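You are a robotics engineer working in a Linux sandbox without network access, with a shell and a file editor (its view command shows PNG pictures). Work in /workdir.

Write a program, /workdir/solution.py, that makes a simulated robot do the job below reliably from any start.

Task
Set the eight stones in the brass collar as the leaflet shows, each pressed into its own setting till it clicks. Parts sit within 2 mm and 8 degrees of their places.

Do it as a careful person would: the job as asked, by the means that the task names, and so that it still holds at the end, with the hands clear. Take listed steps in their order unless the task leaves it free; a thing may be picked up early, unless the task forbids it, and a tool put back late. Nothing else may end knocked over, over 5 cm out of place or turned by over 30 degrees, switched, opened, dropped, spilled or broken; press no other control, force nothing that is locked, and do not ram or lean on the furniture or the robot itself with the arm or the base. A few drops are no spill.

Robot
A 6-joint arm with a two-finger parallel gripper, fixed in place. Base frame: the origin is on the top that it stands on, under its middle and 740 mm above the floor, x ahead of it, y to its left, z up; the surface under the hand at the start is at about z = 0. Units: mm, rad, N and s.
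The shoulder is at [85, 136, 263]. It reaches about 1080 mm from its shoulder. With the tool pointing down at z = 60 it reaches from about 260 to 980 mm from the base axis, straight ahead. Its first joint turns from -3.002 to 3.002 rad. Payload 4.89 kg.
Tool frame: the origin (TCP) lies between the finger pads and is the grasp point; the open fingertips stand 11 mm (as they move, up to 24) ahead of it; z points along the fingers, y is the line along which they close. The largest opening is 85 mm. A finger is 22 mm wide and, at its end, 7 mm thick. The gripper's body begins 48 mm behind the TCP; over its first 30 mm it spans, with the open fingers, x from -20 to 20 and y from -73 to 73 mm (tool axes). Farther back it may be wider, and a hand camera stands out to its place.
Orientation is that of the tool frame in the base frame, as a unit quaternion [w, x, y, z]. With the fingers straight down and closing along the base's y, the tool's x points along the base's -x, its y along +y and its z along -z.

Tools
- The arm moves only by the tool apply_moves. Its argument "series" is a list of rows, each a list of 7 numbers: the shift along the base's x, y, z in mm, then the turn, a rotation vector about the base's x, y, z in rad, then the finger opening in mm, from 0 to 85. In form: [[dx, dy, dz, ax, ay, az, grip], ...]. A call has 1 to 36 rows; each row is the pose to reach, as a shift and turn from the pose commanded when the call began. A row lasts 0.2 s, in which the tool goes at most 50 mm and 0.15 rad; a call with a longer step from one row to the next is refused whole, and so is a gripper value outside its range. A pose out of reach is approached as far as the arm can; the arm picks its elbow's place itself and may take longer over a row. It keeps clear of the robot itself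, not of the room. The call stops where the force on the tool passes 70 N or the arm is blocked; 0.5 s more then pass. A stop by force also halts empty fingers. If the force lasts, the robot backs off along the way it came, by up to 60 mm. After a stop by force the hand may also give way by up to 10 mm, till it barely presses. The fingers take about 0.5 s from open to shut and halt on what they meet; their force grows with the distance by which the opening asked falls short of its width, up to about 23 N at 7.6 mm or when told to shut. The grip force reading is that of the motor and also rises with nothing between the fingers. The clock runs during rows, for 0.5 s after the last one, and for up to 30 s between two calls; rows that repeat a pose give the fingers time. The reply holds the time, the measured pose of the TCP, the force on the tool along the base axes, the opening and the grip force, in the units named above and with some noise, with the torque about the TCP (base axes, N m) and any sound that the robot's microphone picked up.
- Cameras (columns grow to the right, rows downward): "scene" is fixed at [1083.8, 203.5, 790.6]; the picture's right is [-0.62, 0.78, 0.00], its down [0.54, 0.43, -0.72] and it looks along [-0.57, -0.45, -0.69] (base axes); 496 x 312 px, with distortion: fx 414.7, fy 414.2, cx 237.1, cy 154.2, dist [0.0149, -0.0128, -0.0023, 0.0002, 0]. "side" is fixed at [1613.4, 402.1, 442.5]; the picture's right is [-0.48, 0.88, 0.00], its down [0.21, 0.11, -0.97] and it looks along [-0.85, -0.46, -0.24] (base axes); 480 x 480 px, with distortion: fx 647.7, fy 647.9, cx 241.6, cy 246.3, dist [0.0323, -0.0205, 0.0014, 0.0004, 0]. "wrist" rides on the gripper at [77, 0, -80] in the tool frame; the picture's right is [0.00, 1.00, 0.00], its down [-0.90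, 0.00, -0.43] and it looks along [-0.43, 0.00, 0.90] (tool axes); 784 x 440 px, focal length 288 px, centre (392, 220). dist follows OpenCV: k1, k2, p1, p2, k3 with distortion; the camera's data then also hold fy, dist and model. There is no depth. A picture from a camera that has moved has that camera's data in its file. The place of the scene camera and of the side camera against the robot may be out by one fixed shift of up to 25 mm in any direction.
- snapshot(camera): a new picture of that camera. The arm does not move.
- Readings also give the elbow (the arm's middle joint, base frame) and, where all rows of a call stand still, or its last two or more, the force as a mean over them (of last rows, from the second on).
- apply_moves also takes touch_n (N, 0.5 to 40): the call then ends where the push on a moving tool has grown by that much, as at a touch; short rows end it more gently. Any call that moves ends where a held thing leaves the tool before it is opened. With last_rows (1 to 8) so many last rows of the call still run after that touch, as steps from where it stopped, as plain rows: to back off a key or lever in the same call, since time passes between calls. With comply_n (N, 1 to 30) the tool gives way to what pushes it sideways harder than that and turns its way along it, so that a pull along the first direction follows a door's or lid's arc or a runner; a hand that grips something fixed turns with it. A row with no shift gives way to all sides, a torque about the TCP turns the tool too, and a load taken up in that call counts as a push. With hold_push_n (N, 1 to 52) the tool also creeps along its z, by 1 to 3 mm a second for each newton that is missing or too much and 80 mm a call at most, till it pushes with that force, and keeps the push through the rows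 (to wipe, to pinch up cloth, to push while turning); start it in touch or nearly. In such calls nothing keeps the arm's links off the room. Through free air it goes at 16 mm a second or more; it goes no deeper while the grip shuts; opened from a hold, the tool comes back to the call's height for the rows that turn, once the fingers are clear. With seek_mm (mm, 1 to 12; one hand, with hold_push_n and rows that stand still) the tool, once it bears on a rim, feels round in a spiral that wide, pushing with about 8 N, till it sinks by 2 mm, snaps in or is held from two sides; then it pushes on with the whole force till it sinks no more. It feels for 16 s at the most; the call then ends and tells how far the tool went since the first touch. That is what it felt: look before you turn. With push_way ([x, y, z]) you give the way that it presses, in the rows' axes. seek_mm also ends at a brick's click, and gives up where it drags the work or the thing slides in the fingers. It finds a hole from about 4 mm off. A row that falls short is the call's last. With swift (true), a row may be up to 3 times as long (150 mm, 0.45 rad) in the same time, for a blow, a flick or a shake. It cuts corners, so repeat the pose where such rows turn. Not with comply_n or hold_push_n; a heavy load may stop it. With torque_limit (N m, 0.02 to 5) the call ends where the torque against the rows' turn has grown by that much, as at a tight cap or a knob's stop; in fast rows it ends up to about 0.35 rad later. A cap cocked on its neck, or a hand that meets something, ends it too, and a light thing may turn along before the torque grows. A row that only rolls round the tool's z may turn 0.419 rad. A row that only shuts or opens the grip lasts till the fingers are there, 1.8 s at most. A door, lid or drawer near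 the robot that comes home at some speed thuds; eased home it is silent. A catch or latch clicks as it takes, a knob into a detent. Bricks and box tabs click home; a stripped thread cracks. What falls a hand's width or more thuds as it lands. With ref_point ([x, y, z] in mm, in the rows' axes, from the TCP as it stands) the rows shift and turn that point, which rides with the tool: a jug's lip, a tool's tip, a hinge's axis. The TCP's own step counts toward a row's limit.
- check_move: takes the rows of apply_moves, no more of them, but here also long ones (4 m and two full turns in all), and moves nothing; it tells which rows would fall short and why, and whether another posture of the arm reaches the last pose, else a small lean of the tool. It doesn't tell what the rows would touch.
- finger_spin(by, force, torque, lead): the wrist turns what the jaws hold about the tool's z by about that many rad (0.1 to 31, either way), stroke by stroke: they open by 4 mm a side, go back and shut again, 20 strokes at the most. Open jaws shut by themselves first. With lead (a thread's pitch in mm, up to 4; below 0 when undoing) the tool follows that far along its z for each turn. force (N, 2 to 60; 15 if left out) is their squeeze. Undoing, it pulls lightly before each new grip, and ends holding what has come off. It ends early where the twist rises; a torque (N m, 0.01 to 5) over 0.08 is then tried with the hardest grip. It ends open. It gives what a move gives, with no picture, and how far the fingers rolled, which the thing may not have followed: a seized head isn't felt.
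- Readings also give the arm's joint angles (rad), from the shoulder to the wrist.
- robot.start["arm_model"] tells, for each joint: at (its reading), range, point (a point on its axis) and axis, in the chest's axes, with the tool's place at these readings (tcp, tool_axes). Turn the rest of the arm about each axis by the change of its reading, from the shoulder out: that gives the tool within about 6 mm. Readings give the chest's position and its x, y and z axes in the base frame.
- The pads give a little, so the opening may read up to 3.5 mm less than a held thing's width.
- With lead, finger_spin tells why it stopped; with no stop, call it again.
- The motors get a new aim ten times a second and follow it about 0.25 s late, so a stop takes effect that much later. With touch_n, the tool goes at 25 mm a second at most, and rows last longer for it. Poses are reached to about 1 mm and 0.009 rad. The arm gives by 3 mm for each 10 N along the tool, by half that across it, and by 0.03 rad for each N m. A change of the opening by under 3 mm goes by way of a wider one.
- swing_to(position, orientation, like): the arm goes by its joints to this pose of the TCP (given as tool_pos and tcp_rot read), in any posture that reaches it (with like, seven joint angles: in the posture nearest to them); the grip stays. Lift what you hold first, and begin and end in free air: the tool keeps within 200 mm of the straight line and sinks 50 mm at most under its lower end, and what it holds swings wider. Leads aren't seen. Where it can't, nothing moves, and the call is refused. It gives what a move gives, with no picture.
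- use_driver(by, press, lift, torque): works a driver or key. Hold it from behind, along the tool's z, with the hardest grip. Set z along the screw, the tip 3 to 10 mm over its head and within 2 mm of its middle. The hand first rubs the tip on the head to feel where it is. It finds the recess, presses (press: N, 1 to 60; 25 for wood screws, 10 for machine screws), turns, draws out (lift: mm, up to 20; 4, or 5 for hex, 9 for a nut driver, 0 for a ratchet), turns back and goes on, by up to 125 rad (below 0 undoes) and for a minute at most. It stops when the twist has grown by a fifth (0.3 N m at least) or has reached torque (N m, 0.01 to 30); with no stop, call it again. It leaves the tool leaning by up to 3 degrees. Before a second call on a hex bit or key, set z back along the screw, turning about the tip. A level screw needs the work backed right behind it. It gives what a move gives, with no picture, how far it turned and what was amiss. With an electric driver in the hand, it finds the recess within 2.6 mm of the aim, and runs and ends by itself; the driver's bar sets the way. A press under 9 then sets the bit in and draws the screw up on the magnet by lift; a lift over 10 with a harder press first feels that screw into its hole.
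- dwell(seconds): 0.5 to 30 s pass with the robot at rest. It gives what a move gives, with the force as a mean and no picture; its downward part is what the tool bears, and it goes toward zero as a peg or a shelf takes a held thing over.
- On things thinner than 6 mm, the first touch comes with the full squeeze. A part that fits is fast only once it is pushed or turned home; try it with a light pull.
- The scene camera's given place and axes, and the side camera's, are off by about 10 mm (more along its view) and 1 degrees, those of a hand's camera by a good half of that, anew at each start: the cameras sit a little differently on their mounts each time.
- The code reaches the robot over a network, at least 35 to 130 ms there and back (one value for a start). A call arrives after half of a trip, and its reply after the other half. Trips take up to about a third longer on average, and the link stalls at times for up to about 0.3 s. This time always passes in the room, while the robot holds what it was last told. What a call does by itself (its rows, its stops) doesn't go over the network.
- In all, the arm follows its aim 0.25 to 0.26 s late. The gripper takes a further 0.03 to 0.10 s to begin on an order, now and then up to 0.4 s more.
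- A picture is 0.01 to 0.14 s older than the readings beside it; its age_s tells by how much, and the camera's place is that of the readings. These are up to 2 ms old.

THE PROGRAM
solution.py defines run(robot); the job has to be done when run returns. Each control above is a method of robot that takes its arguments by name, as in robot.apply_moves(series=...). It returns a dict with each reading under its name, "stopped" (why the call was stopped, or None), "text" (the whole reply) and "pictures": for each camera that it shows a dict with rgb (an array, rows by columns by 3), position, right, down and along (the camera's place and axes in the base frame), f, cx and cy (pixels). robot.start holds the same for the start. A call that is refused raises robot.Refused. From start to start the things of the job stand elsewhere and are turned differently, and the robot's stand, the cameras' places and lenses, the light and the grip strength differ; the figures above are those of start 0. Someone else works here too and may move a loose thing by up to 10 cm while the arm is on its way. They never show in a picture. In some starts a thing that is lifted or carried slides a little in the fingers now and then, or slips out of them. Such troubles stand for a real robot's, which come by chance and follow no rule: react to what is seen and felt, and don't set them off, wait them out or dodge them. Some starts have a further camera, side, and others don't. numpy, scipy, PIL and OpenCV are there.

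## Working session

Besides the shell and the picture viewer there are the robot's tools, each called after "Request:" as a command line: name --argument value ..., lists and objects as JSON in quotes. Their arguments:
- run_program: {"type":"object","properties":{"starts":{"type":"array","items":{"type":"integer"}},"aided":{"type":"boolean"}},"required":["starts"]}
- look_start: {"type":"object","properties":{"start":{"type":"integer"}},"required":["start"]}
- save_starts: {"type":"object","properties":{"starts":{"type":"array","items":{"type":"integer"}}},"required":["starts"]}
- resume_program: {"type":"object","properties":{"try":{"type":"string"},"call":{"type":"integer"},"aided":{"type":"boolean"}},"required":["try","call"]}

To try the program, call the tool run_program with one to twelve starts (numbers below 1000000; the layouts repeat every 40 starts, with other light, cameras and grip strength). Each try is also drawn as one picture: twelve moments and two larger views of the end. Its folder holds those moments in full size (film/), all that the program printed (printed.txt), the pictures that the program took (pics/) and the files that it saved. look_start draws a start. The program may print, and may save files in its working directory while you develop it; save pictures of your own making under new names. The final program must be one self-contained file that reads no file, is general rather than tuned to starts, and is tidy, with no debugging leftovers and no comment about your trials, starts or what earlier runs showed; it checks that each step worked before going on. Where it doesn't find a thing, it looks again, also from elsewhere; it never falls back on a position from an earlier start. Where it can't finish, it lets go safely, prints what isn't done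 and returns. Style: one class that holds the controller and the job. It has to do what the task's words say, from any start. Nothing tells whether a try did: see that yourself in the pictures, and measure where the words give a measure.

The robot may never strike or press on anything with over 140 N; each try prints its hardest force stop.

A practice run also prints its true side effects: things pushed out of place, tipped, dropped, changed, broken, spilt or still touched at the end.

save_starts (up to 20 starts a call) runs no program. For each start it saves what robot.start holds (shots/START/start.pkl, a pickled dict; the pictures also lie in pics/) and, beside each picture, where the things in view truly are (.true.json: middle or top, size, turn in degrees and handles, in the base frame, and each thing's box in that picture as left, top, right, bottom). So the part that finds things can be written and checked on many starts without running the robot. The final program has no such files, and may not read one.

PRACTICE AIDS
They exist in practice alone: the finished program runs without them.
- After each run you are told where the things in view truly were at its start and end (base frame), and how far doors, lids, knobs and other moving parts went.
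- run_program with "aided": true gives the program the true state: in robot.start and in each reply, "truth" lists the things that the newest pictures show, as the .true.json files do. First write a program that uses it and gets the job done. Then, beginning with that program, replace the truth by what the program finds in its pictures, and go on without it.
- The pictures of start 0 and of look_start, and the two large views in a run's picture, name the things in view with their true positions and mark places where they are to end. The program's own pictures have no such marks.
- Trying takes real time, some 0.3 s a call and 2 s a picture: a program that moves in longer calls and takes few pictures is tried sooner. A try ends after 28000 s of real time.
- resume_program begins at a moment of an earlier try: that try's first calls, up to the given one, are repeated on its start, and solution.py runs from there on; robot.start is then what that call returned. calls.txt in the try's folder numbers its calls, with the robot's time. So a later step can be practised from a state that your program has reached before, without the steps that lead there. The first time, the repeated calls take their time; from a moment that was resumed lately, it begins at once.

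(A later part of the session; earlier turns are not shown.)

```bash
cd /workdir && ls && ls src dev runs && wc -l src/*.py && cat src/a_model.py
```

```text
dev
pics
runs
shots
solution.py
src
start0
dev:
a_model_v1.py
b_vision_v1.py
ba0.pkl
ba0.py
ba1.py
base.py
c_job_v1.py
cal.pkl
col1.py
exp2.py
exp3.py
exp4.py
g2.py
geo.py
lg.py
m0.png
m1.png
m2.png
m3.png
mont.py
o.png
o1.png
outline.py
p_back.png
p_front.png
p_neck.png
p_side.png
r1.py
r2.py
r3.py
r4.py
show.py
sm.sh
st1.py
st2.py
stats.py
t1.py
t2.py
t3.py
t4.py
t5.py
t6.py
t7.py
t8.py
v0.py

runs:
002_start1
004_start0
005_start0
006_start10
007_start10
008_start0
009_start0
010_start0
011_start0
012_start0
013_start0
013_start13

src:
a_model.py
b_vision.py
boards.pkl
build.sh
c_job.py
d_debug.py
o.png
t_b.py
t_off.py
  300 src/a_model.py
  292 src/b_vision.py
  694 src/c_job.py
   64 src/d_debug.py
   12 src/t_b.py
   16 src/t_off.py
 1378 total
"""Sets the eight stones in the brass collar, in the order of the leaflet.

Lengths are in mm, angles in rad and forces in N. A pose is a 4 x 4 matrix. The board's frame has
its origin on the table under the board's middle, with y toward the pendant.
"""
from itertools import product
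from types import SimpleNamespace

import cv2
import numpy as np
from numpy.linalg import inv, norm
from scipy import ndimage
from scipy.spatial.transform import Rotation


# ---------------------------------------------------------------------------------- geometry

def frame(position=(0, 0, 0), turn=(0, 0, 0)):
    pose = np.eye(4)
    pose[:3, :3] = cv2.Rodrigues(np.array(turn, float))[0]
    pose[:3, 3] = position
    return pose


def level(x, y, z, yaw):
    return frame((x, y, z), (0, 0, yaw))


def spun(yaw):
    return level(0, 0, 0, yaw)


def raised(pose, by):
    return frame((0, 0, by)) @ pose


def apply(pose, points):
    points = np.asarray(points, float)
    return points @ pose[:3, :points.shape[-1]].T + pose[:3, 3]


def turn_between(start, end):
    return Rotation.from_matrix(end[:3, :3] @ start[:3, :3].T).as_rotvec()


def gap_between(one, other):
    """Distance of two poses, seen from above."""
    return norm(one[:2, 3] - other[:2, 3])


def yaw_of(pose):
    return np.arctan2(pose[1, 0], pose[0, 0])


def tilt_of(pose):
    return np.arccos(np.clip(pose[2, 2], -1, 1))


def unit(vectors):
    return vectors / np.maximum(norm(vectors, axis=-1, keepdims=True), 1e-9)


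def ellipse(a, b, taper=0.0):
    t = np.arange(48) * np.pi / 24
    return np.c_[a * np.cos(t) * (1 - taper * np.sin(t)), b * np.sin(t)]


def grid(span, step):
    """Points of a square raster about the origin; rows run along y."""
    line = np.arange(-span, span + step / 2, step)
    return np.dstack(np.meshgrid(line, line))


def look_up(raster, step, points):
    """Values of a square raster about the origin; its border holds for all beyond it."""
    last = len(raster) - 1
    index = np.rint(points[..., :2] / step + last / 2).astype(int).clip(0, last)
    return raster[index[..., 1], index[..., 0]]


def disc(radius):
    return (norm(grid(int(radius), 1), axis=2) <= radius + 0.2).astype(np.uint8)


def box_distance(points, low, high):
    return norm(np.maximum(np.maximum(np.subtract(low, points), points - high), 0), axis=-1)


def robust_fit(residual, x, sigma, rounds=5):
    """Fits x to pixel residuals that hold outliers, with a normal prior about zero."""
    sigma = np.asarray(sigma, float)
    steps = np.diag(np.minimum(sigma, 1) * 1e-3)
    for _ in range(rounds):
        r = residual(x)
        if not len(r):
            break
        slopes = np.stack([(residual(x + h) - r) / h.sum() for h in steps], 1)
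        scale = max(0.3, 1.5 * np.median(np.abs(r)))
        weighted = slopes.T / (4 * (scale ** 2 + r ** 2))
        x = x - np.linalg.solve(weighted @ slopes + np.diag(sigma ** -2), weighted @ r + x / sigma ** 2)
    return x


TOOL_DOWN = frame(turn=(0, np.pi, 0))


# ---------------------------------------------------------------------------------- the things

FELT_Z, SEAT_Z, NECK_Z, BEZEL_Z, WALL_Z = 14.0, 16.4, 18.7, 20.2, 21.0
TRAY_Z, TRAY_RIM_Z = 4.0, 9.3
STONE_HEIGHT, GIRDLE_Z = 13.1, 4.8
NECK_CENTRE, NECK_RADIUS = (0, -42.65), 62.7
BOARD_HALF = (104.8, 124.0)
LEAFLET_HALF, LEAFLET_HEIGHT, LEAFLET_LEAN = 210.0, 265.0, 0.47
PEGBOARD_Y, PEGBOARD_Z, PACKS_Y, PACKS_Z = -405.0, 440.0, -295.0, 95.0

# Rings of a stone as (scale of its outline, height).
DOME = [(1, 0.6), (1, 9.0)] + [(np.cos(t), 9 + 4.3 * np.sin(t)) for t in np.radians([20, 40, 55, 70, 82])]
CROWN = [(1, 0.6), (1, 8.6), (0.6, 13.0)]


def girdle_grip(outline, yaw, symmetry, flats):
    """Where upright fingers, turned by yaw, close on a stone; square grips are those that line it up."""
    x, y, _ = apply(spun(-yaw), outline).T
    near, far, width = x[y < y.min() + 0.05].mean(), x[y > y.max() - 0.05].mean(), np.ptp(y)
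    return SimpleNamespace(pose=level(0, 0, GIRDLE_Z, yaw) @ frame(((near + far) / 2, y.min() + width / 2, 0)) @ TOOL_DOWN,
                           width=width, skew=abs(far - near) / width,
                           square=abs(np.sin((yaw + np.pi / 2 - flats) * max(symmetry, 2) / 2)) < 0.01)


def stone_model(outline, rings, places, symmetry, flats):
    """A stone's own axes are the collar's when it is set; flats is a direction across its flat sides."""
    solid = np.vstack([np.c_[outline * scale, np.full(len(outline), z)] for scale, z in rings])
    yaws = np.arange(12) * np.pi / 6
    rests = [spun(yaw) @ frame(turn=(0, over, 0)) for over in (0, np.pi) for yaw in yaws[:max(12 // symmetry, 1)]]
    rests += [spun(yaw) @ frame(turn=(0, over, 0)) @ spun(-flats)
              for over in (np.pi / 2, -np.pi / 2)[:1 + (symmetry == 1)] for yaw in yaws]
    return SimpleNamespace(outline=outline, solid=solid, places=places, symmetry=symmetry,
                           rests=[rest @ frame((0, 0, -STONE_HEIGHT / 2)) for rest in rests],
                           grips=[girdle_grip(outline, k * np.pi / 12, symmetry, flats) for k in range(24)])


# In the order of the leaflet's steps.
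STONES = {
    "turquoise": stone_model(ellipse(14.8, 19.83), DOME, [(0, 46.4)], 2, 0),
    "amber": stone_model(ellipse(10.42, 13.8, 0.31), DOME, [(0, 89.35)], 1, 0),
    "coral": stone_model(ellipse(13.63, 13.63)[::8], CROWN, [(37.24, 33.84), (-37.24, 33.84)], 6, np.pi / 2),
    "lapis": stone_model(np.vstack([apply(spun(k * np.pi / 2), [(12.58, -1.24), (12.58, 1.24)])[:, :2]
                                    for k in range(4)]), CROWN, [(64.0, 10.25), (-64.0, 10.25)], 4, np.pi / 4),
    "jade": stone_model(ellipse(8.82, 8.82), DOME, [(75.3, -18.8), (-75.3, -18.8)], 24, 0),
}

# The outer edge of the collar's right half, from the pendant's tip on.
COLLAR_EDGE = np.array([
    (0, 108.8), (2.2, 108.5), (5.0, 107.3), (7.4, 105.6), (8.5, 104.5), (12.8, 98.5), (13.6, 97.2), (15.5, 91.5),
    (16.2, 88.6), (16.3, 84.1), (14.7, 78.3), (12.1, 74.7), (9.8, 72.7), (9.2, 71.3), (9.4, 69.7), (10.2, 68.4),
    (13.6, 65.5), (17.1, 60.6), (17.8, 59.3), (20.1, 52.2), (20.5, 49.1), (21.3, 47.8), (22.8, 47.2), (24.4, 47.4),
    (27.7, 50.4), (29.1, 51.0), (44.1, 51.1), (46.9, 50.3), (49.0, 48.3), (54.2, 40.9), (56.2, 35.3), (56.3, 33.8),
    (55.7, 29.3), (56.6, 28.0), (58.1, 27.3), (64.0, 28.5), (67.0, 28.1), (68.3, 27.5), (75.6, 22.2), (81.7, 13.7),
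    (82.5, 10.8), (82.0, 7.9), (80.7, 5.3), (76.4, -0.8), (76.2, -2.5), (77.1, -3.9), (82.7, -6.3), (86.1, -9.2),
    (88.5, -13.0), (89.6, -17.3), (89.7, -20.3), (87.9, -25.9), (86.1, -28.3), (82.5, -31.1)])


def collar_outline():
    """Points along the outer and inner edges of the collar's plate, and their outward normals."""
    length = np.r_[0, np.cumsum(norm(np.diff(COLLAR_EDGE, axis=0), axis=1))]
    marks = np.arange(0.75, length[-1], 1.5)
    before, outer, after = (np.stack([np.interp(marks + d, length, c) for c in COLLAR_EDGE.T], 1)
                            for d in (-0.5, 0, 0.5))
    arc = np.arange(0.012, 1.3, 0.024)
    radial = np.c_[np.sin(arc), np.cos(arc)]
    points = np.vstack([outer, NECK_CENTRE + NECK_RADIUS * radial])
    normals = np.vstack([unit(after - before)[:, ::-1] * (-1, 1), -radial])
    return np.vstack([points, points * (-1, 1)]), np.vstack([normals, normals * (-1, 1)])


def board_raster():
    """The board from above: height, and the brightness and yellowness by which it is recognised."""
    x, y = np.moveaxis(grid(170, BOARD_STEP), 2, 0)
    x = np.abs(x)
    neck = np.hypot(x, y - NECK_CENTRE[1])

    def inside(polygon, grow=0.0):
        corners = np.rint((polygon + 170) / BOARD_STEP).astype(np.int32)
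        mask = cv2.fillPoly(np.zeros(x.shape, np.uint8), [corners], 1)
        return cv2.dilate(mask | mask[:, ::-1], disc(grow / BOARD_STEP)) > 0

    raster = np.zeros(x.shape + (3,), np.float32)
    raster[:] = 0, 1, 0.9
    raster[(x < 127) & (np.abs(y + 1.5) < 12.5)] = 3.5, 0.8, 0.4
    raster[np.hypot(x - 118, y + 2) < 6] = 7.5, 0.8, 0.4
    raster[(x < BOARD_HALF[0]) & (np.abs(y) < BOARD_HALF[1])] = WALL_Z, 0.1, 0.4
    raster[(x < BOARD_HALF[0] - 9.7) & (np.abs(y) < BOARD_HALF[1] - 10)] = FELT_Z, 0.1, 0.15
    raster[inside(np.vstack([COLLAR_EDGE, (70, -35), (0, -35)]))] = SEAT_Z, 0.9, 1.5
    raster[((neck < 69) & (y < -33)) | (np.hypot(x - 19.2, y - 88) < 3.2)] = NECK_Z, 0.6, 0.8
    raster[neck < NECK_RADIUS] = NECK_Z, 0.45, 0.3
    for stone in STONES.values():
        raster[inside(stone.outline + stone.places[0], 3)] = BEZEL_Z, 0.9, 1.5
    return raster


BOARD_STEP = 0.5
BOARD = board_raster()
OUTLINE, OUTLINE_NORMALS = collar_outline()


# ---------------------------------------------------------------------------------- the robot

SHOULDER = np.array([60.0, 0, 263])
UPPER_ARM, FOREARM, ARM_OFFSET, WRIST_LINK, TOOL_LENGTH = 425.0, 392.0, 134.0, 100.0, 242.0
JOINT_LOW = np.array([-2.9, -1.6, 0.15, -1.1, 0.4, -3.0])
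JOINT_HIGH = np.array([2.9, 1.9, 2.8, 4.7, 2.74, 3.0])
STAND = (-220, -210, 0), (160, 210, 102)
CAMERA = frame((77, 0, -80), (0, -np.radians(25.5), 0)) @ spun(np.pi / 2)
HAND_SPHERES = np.array([(0, 45, -25, 17), (0, -45, -25, 17), (0, 53, -62, 22), (0, -53, -62, 22), (0, 0, -62, 24),
                         (0, 0, -105, 42), (0, 0, -150, 45), (0, 0, -195, 42), (0, 0, -250, 50), (80, 0, -90, 30)])


def tool_pose(position, yaw, lean=0.0):
    """Fingers down, then leaned about the line along which they close."""
    return level(*position, yaw) @ TOOL_DOWN @ frame(turn=(0, lean, 0))


def posture(tool):
    """Joint angles and spheres (x, y, z, radius) round the arm, or None if it cannot take the pose."""
    wrist = tool[:3, 3] - TOOL_LENGTH * tool[:3, 2] - SHOULDER
    reach = np.hypot(*wrist[:2])
    if reach <= ARM_OFFSET:
        return None
    pan = np.arctan2(wrist[1], wrist[0]) - np.arcsin(ARM_OFFSET / reach)
    ahead, left = np.array([np.cos(pan), np.sin(pan), 0]), np.array([-np.sin(pan), np.cos(pan), 0])
    link = unit(np.cross(tool[:3, 2], left))
    end = wrist - WRIST_LINK * link - ARM_OFFSET * left
    cosine = (end @ end - UPPER_ARM ** 2 - FOREARM ** 2) / (2 * UPPER_ARM * FOREARM)
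    if abs(cosine) >= 1:
        return None
    bend = np.arccos(cosine)
    lift = np.arctan2(end @ ahead, end[2]) - np.arctan2(FOREARM * np.sin(bend), UPPER_ARM + FOREARM * cosine)
    joints = np.array([pan, lift, bend, lift + bend + np.arctan2(link[2], link @ ahead),
                       np.arccos(tool[:3, 2] @ left), np.arctan2(left @ tool[:3, 0], left @ tool[:3, 1])])
    if (joints < JOINT_LOW).any() or (joints > JOINT_HIGH).any():
        return None
    elbow = UPPER_ARM * (np.sin(lift) * ahead + (0, 0, np.cos(lift)))
    centres = np.vstack([end + np.outer((-15, 60, 150), left), np.linspace(end, elbow, 7)[1:],
                         np.linspace(elbow, elbow / 2, 3) + ARM_OFFSET * left]) + SHOULDER
    return joints, np.c_[centres, [48] * 8 + [65] * 4]


def tip_ahead(opening):
    """How far the fingertips stand ahead of the TCP."""
    return np.sqrt(57.5 ** 2 - (opening / 2 - 5.5) ** 2) - 33


def finger_hulls(opening):
    """Corners of the convex parts of the hand that its camera sees, in the tool frame."""
    tip, half = tip_ahead(opening), opening / 2
    parts = ([(11, half, half + 7, tip), (11, half, half + 7, tip - 38)],
             [(8, half + 6, half + 10, tip - 9), (14, half, half + 14, tip - 38)],
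             [(14, half - 1, half + 34, tip - 39), (20, min(half, 8), 78, -62), (38, 0, 70, -85)])
    return [np.array([(x, side * y, z) for wide, inner, outer, z in part for x in (wide, -wide) for y in (inner, outer)])
            for side in (1, -1) for part in parts]


def finger_points(shut, opening):
    """Points on the underside of the room that the fingers sweep between two openings."""
    tip, outer = tip_ahead(shut), opening / 2 + 7
    across = np.linspace(shut / 2 + 1, outer, 7)
    points = [(x, y, tip) for x in np.linspace(-11, 11, 12) for y in across]
    points += [(x, y, tip - up) for x in (-11, 11) for y in across[::2] for up in (3, 6, 10, 15, 22, 30)]
    points += [(x, outer + 2 + up / 8, tip - up) for x in np.linspace(-9, 9, 7) for up in (8, 14, 22)]
    return np.vstack([points, np.multiply(points, (1, -1, 1))])


def path_between(start, end, arc=False, pace=40.0):
    """Poses from start to end, straight or round the base; the wrist turns the way its joint allows."""
    def split(pose):
        axis = np.cross((0, 0, -1), pose[:3, 2])
        tilt = unit(axis) * np.arctan2(norm(axis), -pose[2, 2])
        x, y, z = pose[:3, 3] - SHOULDER
        place = (np.hypot(x, y), np.arctan2(y, x), z) if arc else (x, y, z)
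        return np.r_[place, tilt, yaw_of(frame(turn=-tilt) @ pose @ TOOL_DOWN)]

    def join(values):
        a, b, z = values[:3]
        place = (a * np.cos(b), a * np.sin(b), z) if arc else (a, b, z)
        return frame(SHOULDER + place, values[3:6]) @ spun(values[6]) @ TOOL_DOWN

    first, last = split(start), split(end)
    arms = posture(start), posture(end)
    wanted = 0.0
    if all(arms):
        change = arms[1][0] - arms[0][0]
        wanted = change[0] - change[5]
    last[6] += 2 * np.pi * np.round((wanted - last[6] + first[6]) / (2 * np.pi))
    probes = np.array([join(values)[:3, 3] for values in np.linspace(first, last, 9)])
    length = 8 * norm(np.diff(probes, axis=0), axis=1).max()
    count = int(max(length / pace, (norm(last[3:6] - first[3:6]) + abs(last[6] - first[6])) / 0.135)) + 1
    return [join(values) for values in np.linspace(first, last, count + 1)[1:]]
```

```bash
cd /workdir && cat src/b_vision.py
```

```text
# ---------------------------------------------------------------------------------- pictures

# Tints as lines in the plane of (log red / green, log blue / green), in a light that gives the table WOOD.
WOOD, TINT_STEP = np.array([0.17, -0.38]), 0.01
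STONE_TINTS = {
    "turquoise": [(-0.65, -0.03), (-1.2, -0.03)],
    "amber": [(0.45, -0.68), (0.52, -1.1), (0.6, -2)],
    "coral": [(0.85, -0.12), (1.4, -0.3)],
    "lapis": [(-0.13, 0.52), (-0.4, 0.85)],
    "jade": [(-0.38, -0.45), (-0.7, -0.7)],
}
OTHER_TINTS = {
    "grey and wood": [(-0.25, 0.12), (0, 0), (0.15, -0.38), (0.25, -0.55)],
    "brass": [(0.12, -0.6), (0.24, -1), (0.33, -2)],
    "dark wood": [(0.1, -0.08), (0.38, -0.28), (0.5, -0.42)],
}


def cue_tables():
    """For each kind of stone, by how much a tint is nearer to its own than to any other."""
    far = {}
    for name, line in {**STONE_TINTS, **OTHER_TINTS}.items():
        corners = np.rint((np.array(line) + 2) / TINT_STEP).astype(np.int32)
        plane = cv2.polylines(np.ones(grid(2, TINT_STEP).shape[:2], np.uint8), [corners], False, 0)
        far[name] = cv2.distanceTransform(plane, cv2.DIST_L2, cv2.DIST_MASK_PRECISE) * TINT_STEP
    return {kind: np.min([far[other] for other in far if other != kind], 0) - far[kind] for kind in STONES}


CUES = cue_tables()


def make_view(picture, mount=None, opening=None):
    """A pinhole view. With a mount, the error of the hand camera's given pose, it is a view from the hand."""
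    rgb = np.ascontiguousarray(picture["rgb"])
    lens = np.array([[picture["f"], 0, picture["cx"]], [0, picture.get("fy", picture["f"]), picture["cy"]], [0, 0, 1]])
    if np.any(picture.get("dist", 0)):
        rgb = cv2.undistort(rgb, lens, np.array(picture["dist"], float))
    axes = np.array([picture["right"], picture["down"], picture["along"]], float).T
    given = frame(picture["position"], Rotation.from_matrix(axes).as_rotvec())
    rgb = rgb.astype(np.float32)
    logs = np.log(cv2.GaussianBlur(rgb, (0, 0), 0.7) + 8)
    tint, light = logs[..., ::2] - logs[..., 1:2], np.log(rgb[..., 0] + rgb[..., 1] + 30)
    wood = (np.abs(tint - WOOD) < (0.25, 0.2)).all(2) & (light > np.median(light))
    if wood.mean() > 0.05:
        tint += WOOD - np.median(tint[wood], axis=0)
    view = SimpleNamespace(rgb=rgb, lens=lens, given=given, camera=given, tool=None, tint=tint, light=light,
                           cues={}, hand=np.zeros(light.shape, bool))
    if mount is not None:
        view.tool, view.camera = given @ inv(CAMERA), given @ mount
        view.hand = cover(view, [apply(view.tool, part) for part in finger_hulls(opening)], 2)
    return view


def project(view, points, camera=None):
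    seen = apply(inv(view.camera if camera is None else camera), points)
    return seen[..., :2] / np.maximum(seen[..., 2:], 1) * np.diag(view.lens)[:2] + view.lens[:2, 2]


def onto_plane(view, pixel, z):
    ray = view.camera[:3, :3] @ inv(view.lens) @ np.r_[pixel, 1]
    return view.camera[:3, 3] + ray * (z - view.camera[2, 3]) / min(ray[2], -1e-3)


def cover(view, solids, grow=0):
    """The pixels that these convex solids hide."""
    mask = np.zeros(view.rgb.shape[:2], np.uint8)
    for solid in solids:
        pixels = np.rint(project(view, solid).clip(-2e4, 2e4)).astype(np.int32)
        cv2.fillConvexPoly(mask, cv2.convexHull(pixels), 1)
    return cv2.dilate(mask, disc(grow)) > 0


def sample(image, pixels, kind=cv2.INTER_LINEAR):
    pixels = pixels.astype(np.float32)
    return cv2.remap(image, pixels[..., 0], pixels[..., 1], kind, borderMode=cv2.BORDER_REPLICATE)


def in_sight(hidden, pixels):
    index = np.rint(pixels).astype(int)
    inner = index.clip(3, np.array(hidden.shape[::-1]) - 4)
    return (index == inner).all(-1) & ~hidden[inner[..., 1], inner[..., 0]]


def colour_cue(view, kind):
    """Above zero where a pixel's tint is nearer to that of this kind than to any other."""
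    if kind not in view.cues:
        view.cues[kind] = sample(CUES[kind], (view.tint + 2) / TINT_STEP)
    return view.cues[kind]


def tidy_mask(mask, gaps, specks):
    mask = cv2.morphologyEx(mask.astype(np.uint8), cv2.MORPH_CLOSE, disc(gaps))
    return cv2.morphologyEx(mask, cv2.MORPH_OPEN, disc(specks)) > 0


def rim_mask(view):
    """Pixels that have the dark reddish brown of a tray's rim, which no shadow has."""
    redness = (view.tint - WOOD) @ (1, 0.6)
    return tidy_mask((redness > 0.11) & (view.light < np.percentile(view.light, 80) - 0.3), 2, 2)


def stone_mask(view):
    return tidy_mask(np.max([colour_cue(view, kind) for kind in STONES], 0) > 0.03, 3, 4)


def carve(views, masks, hidden, points):
    """Which points lie within the mask in every view that shows them, and are shown by one at least."""
    seen = free = False
    for view, mask, hides in zip(views, masks, hidden):
        pixels = project(view, points)
        seen, free = seen | in_sight(hides, pixels), free | in_sight(hides | mask, pixels)
    return seen & ~free


def find_edges(view, pixels, normals, cue, reach):
    """Along each normal, where the cue falls most steeply, refined on the picture itself, and how steeply."""
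    offsets = np.arange(-reach - 2, reach + 2.1, 0.25)
    lines = pixels[:, None] + normals[:, None] * offsets[:, None]

    def peak(score):
        best = score[:, 1:-1].argmax(1) + 1
        a, b, c = (score[np.arange(len(best)), best + k] for k in (-1, 0, 1))
        return offsets[best] + 0.25 * np.clip(0.5 * (a - c) / np.minimum(a - 2 * b + c, -1e-9), -1, 1), b

    fall = -4 * ndimage.gaussian_filter1d(sample(cue, lines, cv2.INTER_CUBIC), 3, axis=1, order=1)
    rough, strength = peak(fall * (np.abs(offsets) <= reach))
    linear = sample(view.rgb, lines, cv2.INTER_CUBIC).clip(0) ** 1.8
    change = norm(ndimage.gaussian_filter1d(linear, 2, axis=1, order=1), axis=2)
    near = offsets - rough[:, None]
    fine, _ = peak(change * np.exp(-near ** 2 / 8) * (np.abs(near) < 2))
    return pixels + normals * fine[:, None], strength * (np.abs(rough) < reach - 0.2)


def misfit(view, points, edges, normals, camera=None):
    return ((project(view, points, camera) - edges) * normals).sum(1)


def silhouette(view, solid):
    """Weights on the solid's corners that give points along its outline in a view, and outward normals."""
    pixels = project(view, solid)
    ring = cv2.convexHull(pixels.astype(np.float32), returnPoints=False)[:, 0]
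    ring = np.r_[ring, ring[0]]
    sides = np.diff(pixels[ring], axis=0)
    length = np.r_[0, np.cumsum(norm(sides, axis=1))]
    side, part = np.divmod(np.interp(np.linspace(0, length[-1], 90, endpoint=False), length, range(len(ring))), 1)
    side, corners = side.astype(int), np.eye(len(solid))
    weights = corners[ring[side]] * (1 - part[:, None]) + corners[ring[side + 1]] * part[:, None]
    return weights, unit(sides[side])[:, ::-1] * (1, -1)


def fit_stone(kind, views, pose, sigma, reaches=(5, 2.5, 2), axes=np.eye(4)):
    """Fits a stone to its outlines; sigma bounds its shift and turn along the given axes.

    Returns its pose and, for the worst view, the share of its visible outline that lies on an edge.
    """
    solid = STONES[kind].solid
    pivot = axes.copy()
    pivot[:3, 3] = apply(pose, (0, 0, STONE_HEIGHT / 2))
    local = inv(pivot) @ pose

    def placed(x):
        return pivot @ frame(x[:3], x[3:]) @ local

    def residuals(x):
        return [misfit(view, apply(placed(x), points), edges, normals) for view, points, edges, normals in found]

    x = np.zeros(6)
    for reach in reaches:
        found, visible = [], []
        for view in views:
            weights, normals = silhouette(view, apply(placed(x), solid))
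            points = weights @ solid
            pixels = project(view, apply(placed(x), points))
            edges, strength = find_edges(view, pixels, normals, colour_cue(view, kind), reach)
            free = in_sight(view.hand, pixels)
            use = free & (strength > 0.03)
            found.append((view, points[use], edges[use], normals[use]))
            visible.append(max(free.sum(), 25))
        x = robust_fit(lambda x: np.concatenate(residuals(x)), x, sigma)
    return placed(x), min((np.abs(r) < 0.7).sum() / count for r, count in zip(residuals(x), visible))


def refit_stone(kind, views, pose):
    """Refines a stone's pose and its quality; it is taken to lie flat unless a tilt fits clearly better."""
    pose, quality = fit_stone(kind, views, pose, (3, 3, 4, 0.15, 0.15, 0.2), (6, 3, 2))
    if tilt_of(pose) < 0.3:
        flat = level(*apply(pose, (0, 0, GIRDLE_Z)), yaw_of(pose)) @ frame((0, 0, -GIRDLE_Z))
        flat, flat_quality = fit_stone(kind, views, flat, (3, 3, 3, 1e-3, 1e-3, 0.2), (2, 2))
        if tilt_of(pose) < 0.08 or flat_quality > quality - 0.1:
            return flat, flat_quality
    return pose, quality


def measure_stone(kind, views, place, floors):
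    """Pose and quality of a stone that the first of two views shows toward this place, however it lies.

    Face down it has the same outlines as face up, but they stand higher over the floor, whose bounds are given.
    """
    def likelihood(fit):
        bottom = apply(fit[0], STONES[kind].solid)[:, 2].min() - 0.6
        return fit[1] - 0.15 * (tilt_of(fit[0]) > 0.8) - 0.1 * max(abs(bottom - np.clip(bottom, *floors)) - 1.5, 0)

    eye = views[0].camera[:3, 3]
    ray = eye + np.outer((np.arange(5, 45) - eye[2]) / (place[2] - eye[2]), place - eye)
    blob = cv2.GaussianBlur((colour_cue(views[1], kind) > 0).astype(np.float32), (0, 0), 10)
    middle = frame(ray[sample(blob, project(views[1], ray)[None]).argmax()])
    fits = [fit_stone(kind, views, middle @ rest, (4, 4, 4, 0.2, 0.2, 0.5), (7, 4, 2)) for rest in STONES[kind].rests]
    return refit_stone(kind, views, max(fits, key=likelihood)[0])


def collar_edges(view, collar, reach, hidden):
    """Points of the collar's outline, where they are seen, and the outline's normals there."""
    pixels = project(view, apply(collar, OUTLINE))
    along = project(view, apply(collar, OUTLINE + 0.1 * OUTLINE_NORMALS[:, ::-1] * (-1, 1))) - pixels
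    normals = unit(along)[:, ::-1] * (-1, 1)
    edges, strength = find_edges(view, pixels, normals, view.light, reach)
    use = in_sight(hidden, pixels) & (strength > 0.08)
    return OUTLINE[use], edges[use], normals[use]


def match_board(view, centre, span, yaws, step):
    """The likeliest pose of the board within a square of the table, and its score from 0 to 1."""
    def detail(image):
        return cv2.GaussianBlur(image, (0, 0), 0.8) - cv2.GaussianBlur(image, (0, 0), 30 / step)

    spots = grid(span + 150, step) + centre
    pixels = project(view, apply(frame((0, 0, SEAT_Z)), spots))
    seen = in_sight(view.hand, pixels)
    top = sample(np.dstack([view.light, -2.5 * view.tint[..., 1]]), pixels)
    top[~seen] = np.median(top[seen], axis=0) if seen.any() else 0
    top = detail(top)
    square = grid(150, step)
    half = len(square) // 2
    usable = cv2.blur(seen.astype(np.float32), (half, half))[half:, half:] > 0.6
    best = 0.0, np.eye(4)
    for yaw in yaws:
        template = np.ascontiguousarray(look_up(BOARD, BOARD_STEP, apply(spun(-yaw), square))[..., 1:])
        score = cv2.matchTemplate(top, detail(template), cv2.TM_CCOEFF_NORMED)
        score *= usable[:len(score), :len(score)]
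        row, column = np.unravel_index(score.argmax(), score.shape)
        if score[row, column] > best[0]:
            best = score[row, column], level(*(spots[row, column] - square[0, 0]), 0, yaw)
    return best


def leaflet_card(half=LEAFLET_HALF):
    """Corners of the leaflet's card; its frame lies in the middle of its foot and it faces +y."""
    return np.array([(x, -z * np.tan(LEAFLET_LEAN), z) for x in (-half, half) for z in (0, LEAFLET_HEIGHT)])


def match_leaflet(views, board):
    """The pose at which the card's foot and sides best part white paper from wood, and that contrast."""
    slope = np.array([0, -np.tan(LEAFLET_LEAN), 1])
    foot = np.outer(np.linspace(-195, 195, 20), (1, 0, 0))
    sides = np.array([(x, 0, 0) + z * slope for x in (-LEAFLET_HALF, LEAFLET_HALF) for z in (12, 25, 40, 60, 80)])
    inward = np.sign(sides[:, :1]) * (-8, 0, 0)
    pairs = np.array([np.vstack([foot + 9 * slope, sides + inward]), np.vstack([foot + (0, 8, 0), sides - inward])])
    papers = [cv2.GaussianBlur(np.exp(-(norm(view.tint - (0.04, -0.1), axis=2) / 0.2) ** 2)
                               * (view.light > np.percentile(view.light, 60) - 0.45), (0, 0), 1) for view in views]
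    shifts = np.array(list(product(np.arange(-200, 201, 8.0), np.arange(-330, -109, 4.0), [0])))
    best = 0.0, None
    for yaw in np.radians(np.arange(-24, 25, 1.5)):
        points = apply(board, apply(spun(yaw), pairs)[:, None] + shifts[:, None])
        total, count = 0, 0
        for view, paper in zip(views, papers):
            pixels = project(view, points)
            seen = in_sight(view.hand, pixels).all(0)
            total = total + seen * (sample(paper, pixels[0]) - sample(paper, pixels[1]))
            count = count + seen
        score = (total / np.maximum(count, 1)).mean(1)
        if score.max() > best[0]:
            best = score.max(), board @ level(*shifts[score.argmax()], yaw)
    return best


def colour_patches(view, kind, hidden):
    """Patches that have the tint and about the size of such a stone, as (place, trust)."""
    cue = colour_cue(view, kind)
    mask = cv2.morphologyEx(((cue > 0) & ~hidden).astype(np.uint8), cv2.MORPH_OPEN, np.ones((2, 2), np.uint8))
    mask = cv2.morphologyEx(mask, cv2.MORPH_CLOSE, disc(2))
    count, labels, stats, centres = cv2.connectedComponentsWithStats(mask)
    patches = []
    for k in np.flatnonzero(stats[1:count, cv2.CC_STAT_AREA] >= 12) + 1:
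        place = onto_plane(view, centres[k], STONE_HEIGHT / 2 + 1)
        shape = cover(view, [STONES[kind].solid + place - (0, 0, STONE_HEIGHT / 2)])
        patch = labels == k
        overlap = (patch & shape).sum() / (patch | shape).sum()
        if overlap > 0.25:
            patches.append((place, min(cue[patch].mean(), 0.2) * 5 * overlap))
    return patches
```

```bash
cd /workdir && sed -n 1,360p src/c_job.py
```

```text
# ---------------------------------------------------------------------------------- the job

GRIP_HEIGHT = 4.0     # fingertips over a held stone's underside: they just clear the bezel when it is home
CARRY_Z = 38.0        # lowest point of the hand and its load on the way
MARGIN = 8.0          # kept between the arm and the furniture
MAP_SPAN, MAP_STEP = 60, 0.5
LEANS = (0, 0.15, -0.15, 0.3, -0.3, 0.45, -0.45, 0.6, -0.6, 0.72, -0.72)
TRIES = 15            # for each stone


class CollarSetter:
    """Drives the arm and does the job. A step that fails raises RuntimeError and is tried again."""

    def __init__(self, robot):
        self.robot = robot
        self.bias = np.zeros(3)     # from the tool's readings to the places given with the pictures
        self.mount = np.eye(4)      # error of the hand camera's given pose
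        self.clicks = 0             # stones heard to snap in, less those heard to pop out
        self.board = self.collar = self.leaflet = self.held = None
        self.leaflet_half = LEAFLET_HALF
        self.spots = []             # where loose stones were seen
        self.bad_grasps, self.dragged = [], False
        self.settings = [SimpleNamespace(kind=kind, place=place, done=False, pressed=False)
                         for kind, stone in STONES.items() for place in stone.places]
        self.read(robot.start)
        self.aim, self.grip = self.tool.copy(), min(self.opening, 85.0)

    # ------------------------------------------------------------------------------ moving

    def listen(self, reply):
        heard = str(reply.get("heard", ""))
        self.clicks += heard.count("snap") - heard.count("pop")
        return reply

    def read(self, reply):
        self.listen(reply)
        w, x, y, z = reply["tcp_rot"]
        self.tool = frame(reply["tool_pos"] + self.bias, Rotation.from_quat([x, y, z, w]).as_rotvec())
        self.opening = reply["opening"]
        self.force = np.array(reply.get("mean force", reply["force"]))

    def rows(self, poses):
        rows, last = [], np.zeros(3)
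        for pose in poses:
            turn = turn_between(self.aim, pose)
            last = min(turn, turn - 2 * np.pi * unit(turn), key=lambda other: norm(other - last))
            rows.append([float(v) for v in (*(pose[:3, 3] - self.aim[:3, 3]), *last, self.grip)])
        return rows

    def follow(self, poses, **options):
        """Goes through the poses. Returns whether a touch that was asked for ended the move."""
        for first in range(0, len(poses), 21):
            part = poses[first:first + 21]
            reply = self.robot.apply_moves(series=self.rows(part), **options)
            self.read(reply)
            stop = reply["stopped"] or ""
            if "as much as was asked" in stop:
                way = unit(part[-1][:3, 3] - self.aim[:3, 3])
                self.aim = frame(way * (way @ (self.tool - self.aim)[:3, 3])) @ self.aim
                return True
            if stop or "out of reach" in reply["text"]:
                self.aim = self.tool.copy()
                raise RuntimeError(stop.split(";")[0] or "the arm fell short of its aim")
            self.aim = part[-1]
        return False

    def move(self, goal, pace=40.0, **options):
        return self.follow(path_between(self.aim, goal, pace=pace), **options)

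        self.grip = float(min(opening, 85))
        self.follow([self.aim] * 3)

    def steer(self, goal, drop=0.0, gain=0.6):
        """One small step: down by drop, and sideways by a part of what the readings lack to the goal."""
        error = (goal - self.tool)[:2, 3]
        self.follow([frame((*(error * gain * (norm(error) > 0.3)), -drop)) @ self.aim])

    def settle(self, goal, within, tries=4):
        """Corrects the aim until the tool reads as being at the goal."""
        for _ in range(tries):
            error = (goal - self.tool)[:3, 3]
            if (np.abs(error) < within).all():
                return
            self.follow([frame(0.7 * error) @ self.aim])

    def clearance(self, tool):
        """Least distance from the arm and the hand to what stands about; far below zero out of reach."""
        arm = posture(tool)
        if arm is None:
            return -1e3
        spheres = np.vstack([np.c_[apply(tool, HAND_SPHERES[:, :3]), HAND_SPHERES[:, 3]], arm[1]])
        centres = spheres[:, :3]
        distances = [centres[:, 2] - 10, box_distance(centres, *STAND)]
        if self.board is not None:
            points = apply(inv(self.board), centres)
            x, y, z = apply(inv(self.leaflet), centres).T
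            distances += [box_distance(points, (-BOARD_HALF[0], -BOARD_HALF[1], 0), (*BOARD_HALF, WALL_Z)),
                          np.maximum(points[:, 1] - PEGBOARD_Y, z - PEGBOARD_Z),
                          np.maximum(points[:, 1] - PACKS_Y, z - PACKS_Z),
                          np.max([np.abs(x) - self.leaflet_half, z - LEAFLET_HEIGHT,
                                  y * np.cos(LEAFLET_LEAN) + z * np.sin(LEAFLET_LEAN)], 0)]
        return (np.min(distances, 0) - spheres[:, 3]).min()

    def lowest(self, tool):
        points = finger_hulls(self.grip)[0] * (1, 0, 1)
        if self.held:
            points = np.vstack([points, apply(self.held.pose, STONES[self.held.kind].solid)])
        return apply(tool, points)[:, 2].min()

    def route(self, goal, then=None):
        """The legs up, across and down to the goal that are clear and in reach, or None."""
        if min(self.clearance(pose) for pose in (goal, goal if then is None else then)) < MARGIN:
            return None
        pace = 30.0 if self.held else 45.0
        need = min(MARGIN, self.clearance(self.aim) - 1)
        asked = 0
        for rise, arc in product((1, 15, 60, 140, 280), (False, True)):
            start, end = (raised(pose, max(0, CARRY_Z + rise - self.lowest(pose))) for pose in (self.aim, goal))
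            across = path_between(start, end, arc, pace)
            legs = [leg for leg, needed in ((path_between(self.aim, start, pace=pace), start[2, 3] > self.aim[2, 3]),
                                            (across, True), (path_between(end, goal, pace=pace), end[2, 3] > goal[2, 3]))
                    if needed]
            poses = sum(legs, [])
            if min(map(self.lowest, across)) < CARRY_Z or any(self.clearance(pose) < need for pose in poses):
                continue
            if np.abs(np.diff([posture(pose)[0] for pose in poses + [goal]], axis=0)).max() > 1:
                continue
            rows = self.rows(poses + ([] if then is None else [then]))
            if "fall short" not in self.robot.check_move(series=rows[::-1][::len(rows) // 36 + 1][::-1])["text"]:
                return legs
            asked += 1
            if asked == 3:
                break
        return None

    def travel(self, goal, then=None, grip=None):
        """Goes to the goal if there is a way there and on to the pose then; tells whether there is."""
        legs = self.route(goal, then)
        for leg in legs or []:
            if grip is not None and self.lowest(self.aim) >= CARRY_Z:
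                self.grip = grip
            self.follow(leg)
        if legs and grip is not None and abs(self.opening - grip) > 1.5:
            self.set_grip(grip)
        return legs is not None

    # ------------------------------------------------------------------------------ looking

    def picture(self, camera):
        return self.listen(self.robot.snapshot(camera=camera))["pictures"][camera]

    def look(self):
        self.follow([self.aim])
        view = make_view(self.picture("wrist"), self.mount, self.opening)
        drift = (view.tool - self.tool)[:3, 3]
        self.bias, self.aim, self.tool = self.bias + drift, frame(drift) @ self.aim, view.tool
        return view

    def look_at(self, point, distance, yaw=None, lean=0.0, above=0.3):
        """Takes a picture with the point so far off and by an angle above the middle, or None."""
        yaw = yaw_of(self.aim @ TOOL_DOWN) if yaw is None else yaw
        options = product(np.arange(-5, 7) * np.pi / 6, (0, 0.25, -0.25, 0.5, -0.5), (1, 1.25))
        for turn, more, farther in sorted(options, key=lambda o: abs(o[0]) + 5 * abs(o[1]) + 6 * o[2]):
            tool = tool_pose((0, 0, 0), yaw + turn, lean + more)
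            camera = tool @ CAMERA @ self.mount
            eye = point - camera[:3, :3] @ (0, -np.sin(above), np.cos(above)) * distance * farther
            tool[:3, 3] = eye - camera[:3, 3]
            if (self.lowest(tool) > CARRY_Z and box_distance(np.linspace(point, eye, 20), *STAND).min() > 10
                    and self.travel(tool, grip=85.0)):
                return self.look()
        return None

    def fixed_views(self):
        return [make_view(self.picture(name)) for name in ("scene", "side") if name in self.robot.start["pictures"]]

    def assume_board(self, board):
        """Until the leaflet is measured, all the room behind the board counts as taken."""
        self.board, self.collar = board, raised(board, SEAT_Z)
        self.leaflet, self.leaflet_half = board @ frame((0, -115, 0)), 380.0

    def find_board(self):
        """Finds the board roughly, from other places if need be, and returns a view of it from above."""
        yaws = np.radians(np.arange(0, 360, 6))
        views = [make_view(picture) for picture in self.robot.start["pictures"].values()]
        for bearing in (0.0, -0.7, 0.7, -1.4, 1.4, None):
            guesses = sorted((match_board(view, (0, 0), 800, yaws, 5) for view in views), key=lambda g: -g[0])
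            for score, guess in guesses:
                if score < 0.42:
                    break
                self.assume_board(guess)
                view = self.look_at(apply(guess, (0, 40, SEAT_Z)), 330, yaw_of(guess) - np.pi / 2, 0.2, 0.25)
                score, board = match_board(view, guess[:2, 3], 100, yaws, 3) if view else (0, None)
                if score > 0.45:
                    self.assume_board(board)
                    return view
            self.board = None
            if bearing is not None:
                self.move(raised(self.aim, max(0, PEGBOARD_Z + 50 - self.aim[2, 3])))
                self.travel(tool_pose(apply(spun(bearing), (480, 0, PEGBOARD_Z + 50)), bearing, 0.3), grip=85.0)
                views = [self.look()] + self.fixed_views()
        raise RuntimeError("the collar's board is not in sight")

    def calibrate(self, first):
        """Fits the hand camera's mount and the collar's pose to views from several sides."""
        views, found, x, guess = [], [], np.zeros(10), self.collar

        def collar(x):
            return guess @ level(*x[6:])

        def residual(x):
            return np.concatenate([misfit(view, apply(collar(x), points), edges, normals, view.given @ frame(x[:3], x[3:6]))
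                                   for view, (points, edges, normals) in zip(views, found)])

        sigma = np.r_[[8] * 3, [0.012] * 3, 30, 30, 0.3, 0.2]
        plan = [(0, 170, 0.0), (1, 150, 0.0), (2, 170, 0.0), (3, 150, 0.0), (3, 260, 0.2), (1, 180, 0.35)]
        for step in [None] + plan:
            view = first if step is None else self.look_at(
                apply(self.collar, (0, 40, 0)), step[1], yaw_of(self.collar) + (step[0] - 1) * np.pi / 2, step[2], 0.15)
            if view is None:
                continue
            score, board = match_board(view, self.collar[:2, 3], 30, yaw_of(self.collar) + np.arange(-4, 5) * 0.025, 2)
            if score < 0.35:
                continue
            seen = self.fit_collar(view, raised(board, SEAT_Z), (5, 5, 15, 0.05), (8, 5, 3))
            views.append(view)
            found.append(collar_edges(view, seen, 2, view.hand))
            x = robust_fit(residual, x, sigma, 10)
            self.mount, self.collar = frame(x[:3], x[3:6]), collar(x)
        for view in views:
            view.camera = view.given @ self.mount
        found[:] = [collar_edges(view, self.collar, 2, view.hand) for view in views]
        if len(views) < 4:
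            raise RuntimeError("the collar was seen from too few sides")
        x = robust_fit(residual, x, sigma)
        if np.median(np.abs(residual(x))) > 0.5:
            raise RuntimeError("the views of the collar disagree")
        self.mount, self.collar = frame(x[:3], x[3:6]), collar(x)
        self.assume_board(raised(self.collar, -SEAT_Z))

    def seat(self, setting):
        return self.collar @ frame((*setting.place, 0))

    def set_solids(self):
        return [apply(self.seat(setting), STONES[setting.kind].solid) for setting in self.settings if setting.done]

    def fit_collar(self, view, collar, sigma, reaches, solids=()):
        hidden = view.hand | cover(view, [*self.set_solids(), *solids], 3)
        x = np.zeros(4)
        for reach in reaches:
            points, edges, normals = collar_edges(view, collar @ level(*x), reach, hidden)
            x = robust_fit(lambda x: misfit(view, apply(collar @ level(*x), points), edges, normals), x, sigma)
        return collar @ level(*x)

    def track_collar(self, view, solids=()):
        """The collar lies loose on its board and shifts a little when it is touched."""
        self.collar = self.fit_collar(view, self.collar, (1.5, 1.5, 0.01, 0.015), (5, 3, 2), solids)

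    def patches(self, view, kind):
        """Loose stones of a kind that a view seems to show."""
        hidden = view.hand | cover(view, [apply(self.leaflet, leaflet_card(self.leaflet_half)), *self.set_solids()], 3)
        found = []
        for place, trust in colour_patches(view, kind, hidden):
            x, y, _ = apply(inv(self.board), place)
            near = view.tool is None or norm(place - view.camera[:3, 3]) < 700
            if abs(x) < 650 and PACKS_Y < y < 450 and near:
                found.append(SimpleNamespace(kind=kind, place=place, trust=trust))
        return found

    def note(self, kind, place, trust=1.0):
        self.forget(kind, place, 25)
        self.spots.append(SimpleNamespace(kind=kind, place=place, trust=trust))

    def note_stones(self, view, kinds=STONES):
        for kind in kinds:
            for patch in sorted(self.patches(view, kind), key=lambda patch: patch.trust):
                self.note(kind, patch.place, patch.trust)

    def forget(self, kind, place, radius):
        self.spots = [spot for spot in self.spots if spot.kind != kind or norm((spot.place - place)[:2]) > radius]

    def survey(self, places, distance):
        """Looks down on these places of the board's frame and returns the views."""
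        yaw = yaw_of(self.board) - np.pi / 2
        places = sorted((apply(self.board, (x, y, 0)) for x, y in places), key=lambda p: norm(p - self.aim[:3, 3]))
        views = (self.look_at(place, distance, yaw, 0.3, 0.1) for place in places)
        return [view for view in views if view]

    def find_leaflet_and_stones(self):
        views = []
        for places in ([(-170, 20), (200, 20)], [(0, -40)], [(-120, -60), (120, -60)]):
            views += self.survey(places, 400)
            contrast, leaflet = match_leaflet(views, self.board)
            if contrast > 0.25:
                self.leaflet, self.leaflet_half = leaflet, LEAFLET_HALF + 5
                break
        for view in views:
            self.note_stones(view)

    def look_aslant(self, place, top_view):
        """A second view of a stone, from a side on which nothing stands before it."""
        floor = self.heights(place[None, :2])[0]
        wedge = np.vstack([ellipse(r, r)[18:31] for r in (11, 14, 17, 21, 25)])
        now, rims = yaw_of(self.aim @ TOOL_DOWN), rim_mask(top_view) & ~stone_mask(top_view)

        def hindrance(turn):
            points = apply(level(*place[:2], TRAY_RIM_Z, now + turn), wedge)
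            height = np.maximum(self.heights(points), TRAY_RIM_Z * carve([top_view], [rims], [top_view.hand], points))
            return np.maximum(height - floor, 0).mean() + 0.2 * abs(turn)

        turn = min(np.arange(-5, 7) * np.pi / 6, key=hindrance)
        return self.look_at(place + (0, 0, floor), 185, now + turn, above=-0.3)

    def inspect(self, kind, place):
        """Looks closely where a stone was seen, and follows it if it has been moved. None if there is none."""
        for _ in range(4):
            self.forget(kind, place, 30)
            view = self.look_at(place, 165)
            patches = [patch for patch in self.patches(view, kind) if norm(patch.place - place) < 170] if view else []
            if not patches:
                break
            patch = max(patches, key=lambda patch: min(patch.trust, 0.4) - 1e-3 * norm(patch.place - place))
            centred, place = norm(patch.place - place) < 25, patch.place
            if centred and (side := self.look_aslant(place, view)):
                floor = self.heights(grid(10, 2) + place[:2])
                pose, quality = measure_stone(kind, [view, side], place, (floor.min(), max(floor.max(), TRAY_Z)))
                if quality > (0.25 if patch.trust > 0.55 else 0.45):
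                    self.note(kind, place)
                    return SimpleNamespace(kind=kind, pose=pose, views=[view, side])
                if patch.trust < 0.4:
                    break
        return None

    def locate(self, kind):
        """Finds a loose stone of this kind: where one was seen, else by looking over the whole table."""
        rough = [(-170, 20), (200, 20)]
        close = list(product((-330, -110, 110, 330), (-110, 150)))
        for search in (list, lambda: self.survey(rough, 400), self.fixed_views, lambda: self.survey(close, 260)):
            for view in search():
                self.note_stones(view, [kind])
            for _ in range(6):
                spots = [spot for spot in self.spots if spot.kind == kind]
                if not spots:
                    break
                best = max(spots, key=lambda spot: min(spot.trust, 0.4) - 1e-4 * norm(spot.place - self.aim[:3, 3]))
                if stone := self.inspect(kind, best.place):
                    return stone
        raise RuntimeError(f"no loose {kind} stone is in sight")

    # ------------------------------------------------------------------------------ planning

    def heights(self, places):
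        """Height of the board, the collar and the stones in it at these places."""
        points = apply(inv(self.collar), places[..., :2])
        height = look_up(BOARD, BOARD_STEP, points)[..., 0]
        for setting in self.settings:
            if setting.done:
                outline = STONES[setting.kind].outline
                sides = unit(np.roll(outline, -1, 0) - outline)[:, ::-1] * (1, -1)
                inside = ((points[..., :2] - setting.place) @ sides.T <= (outline * sides).sum(1) + 0.5).all(-1)
```

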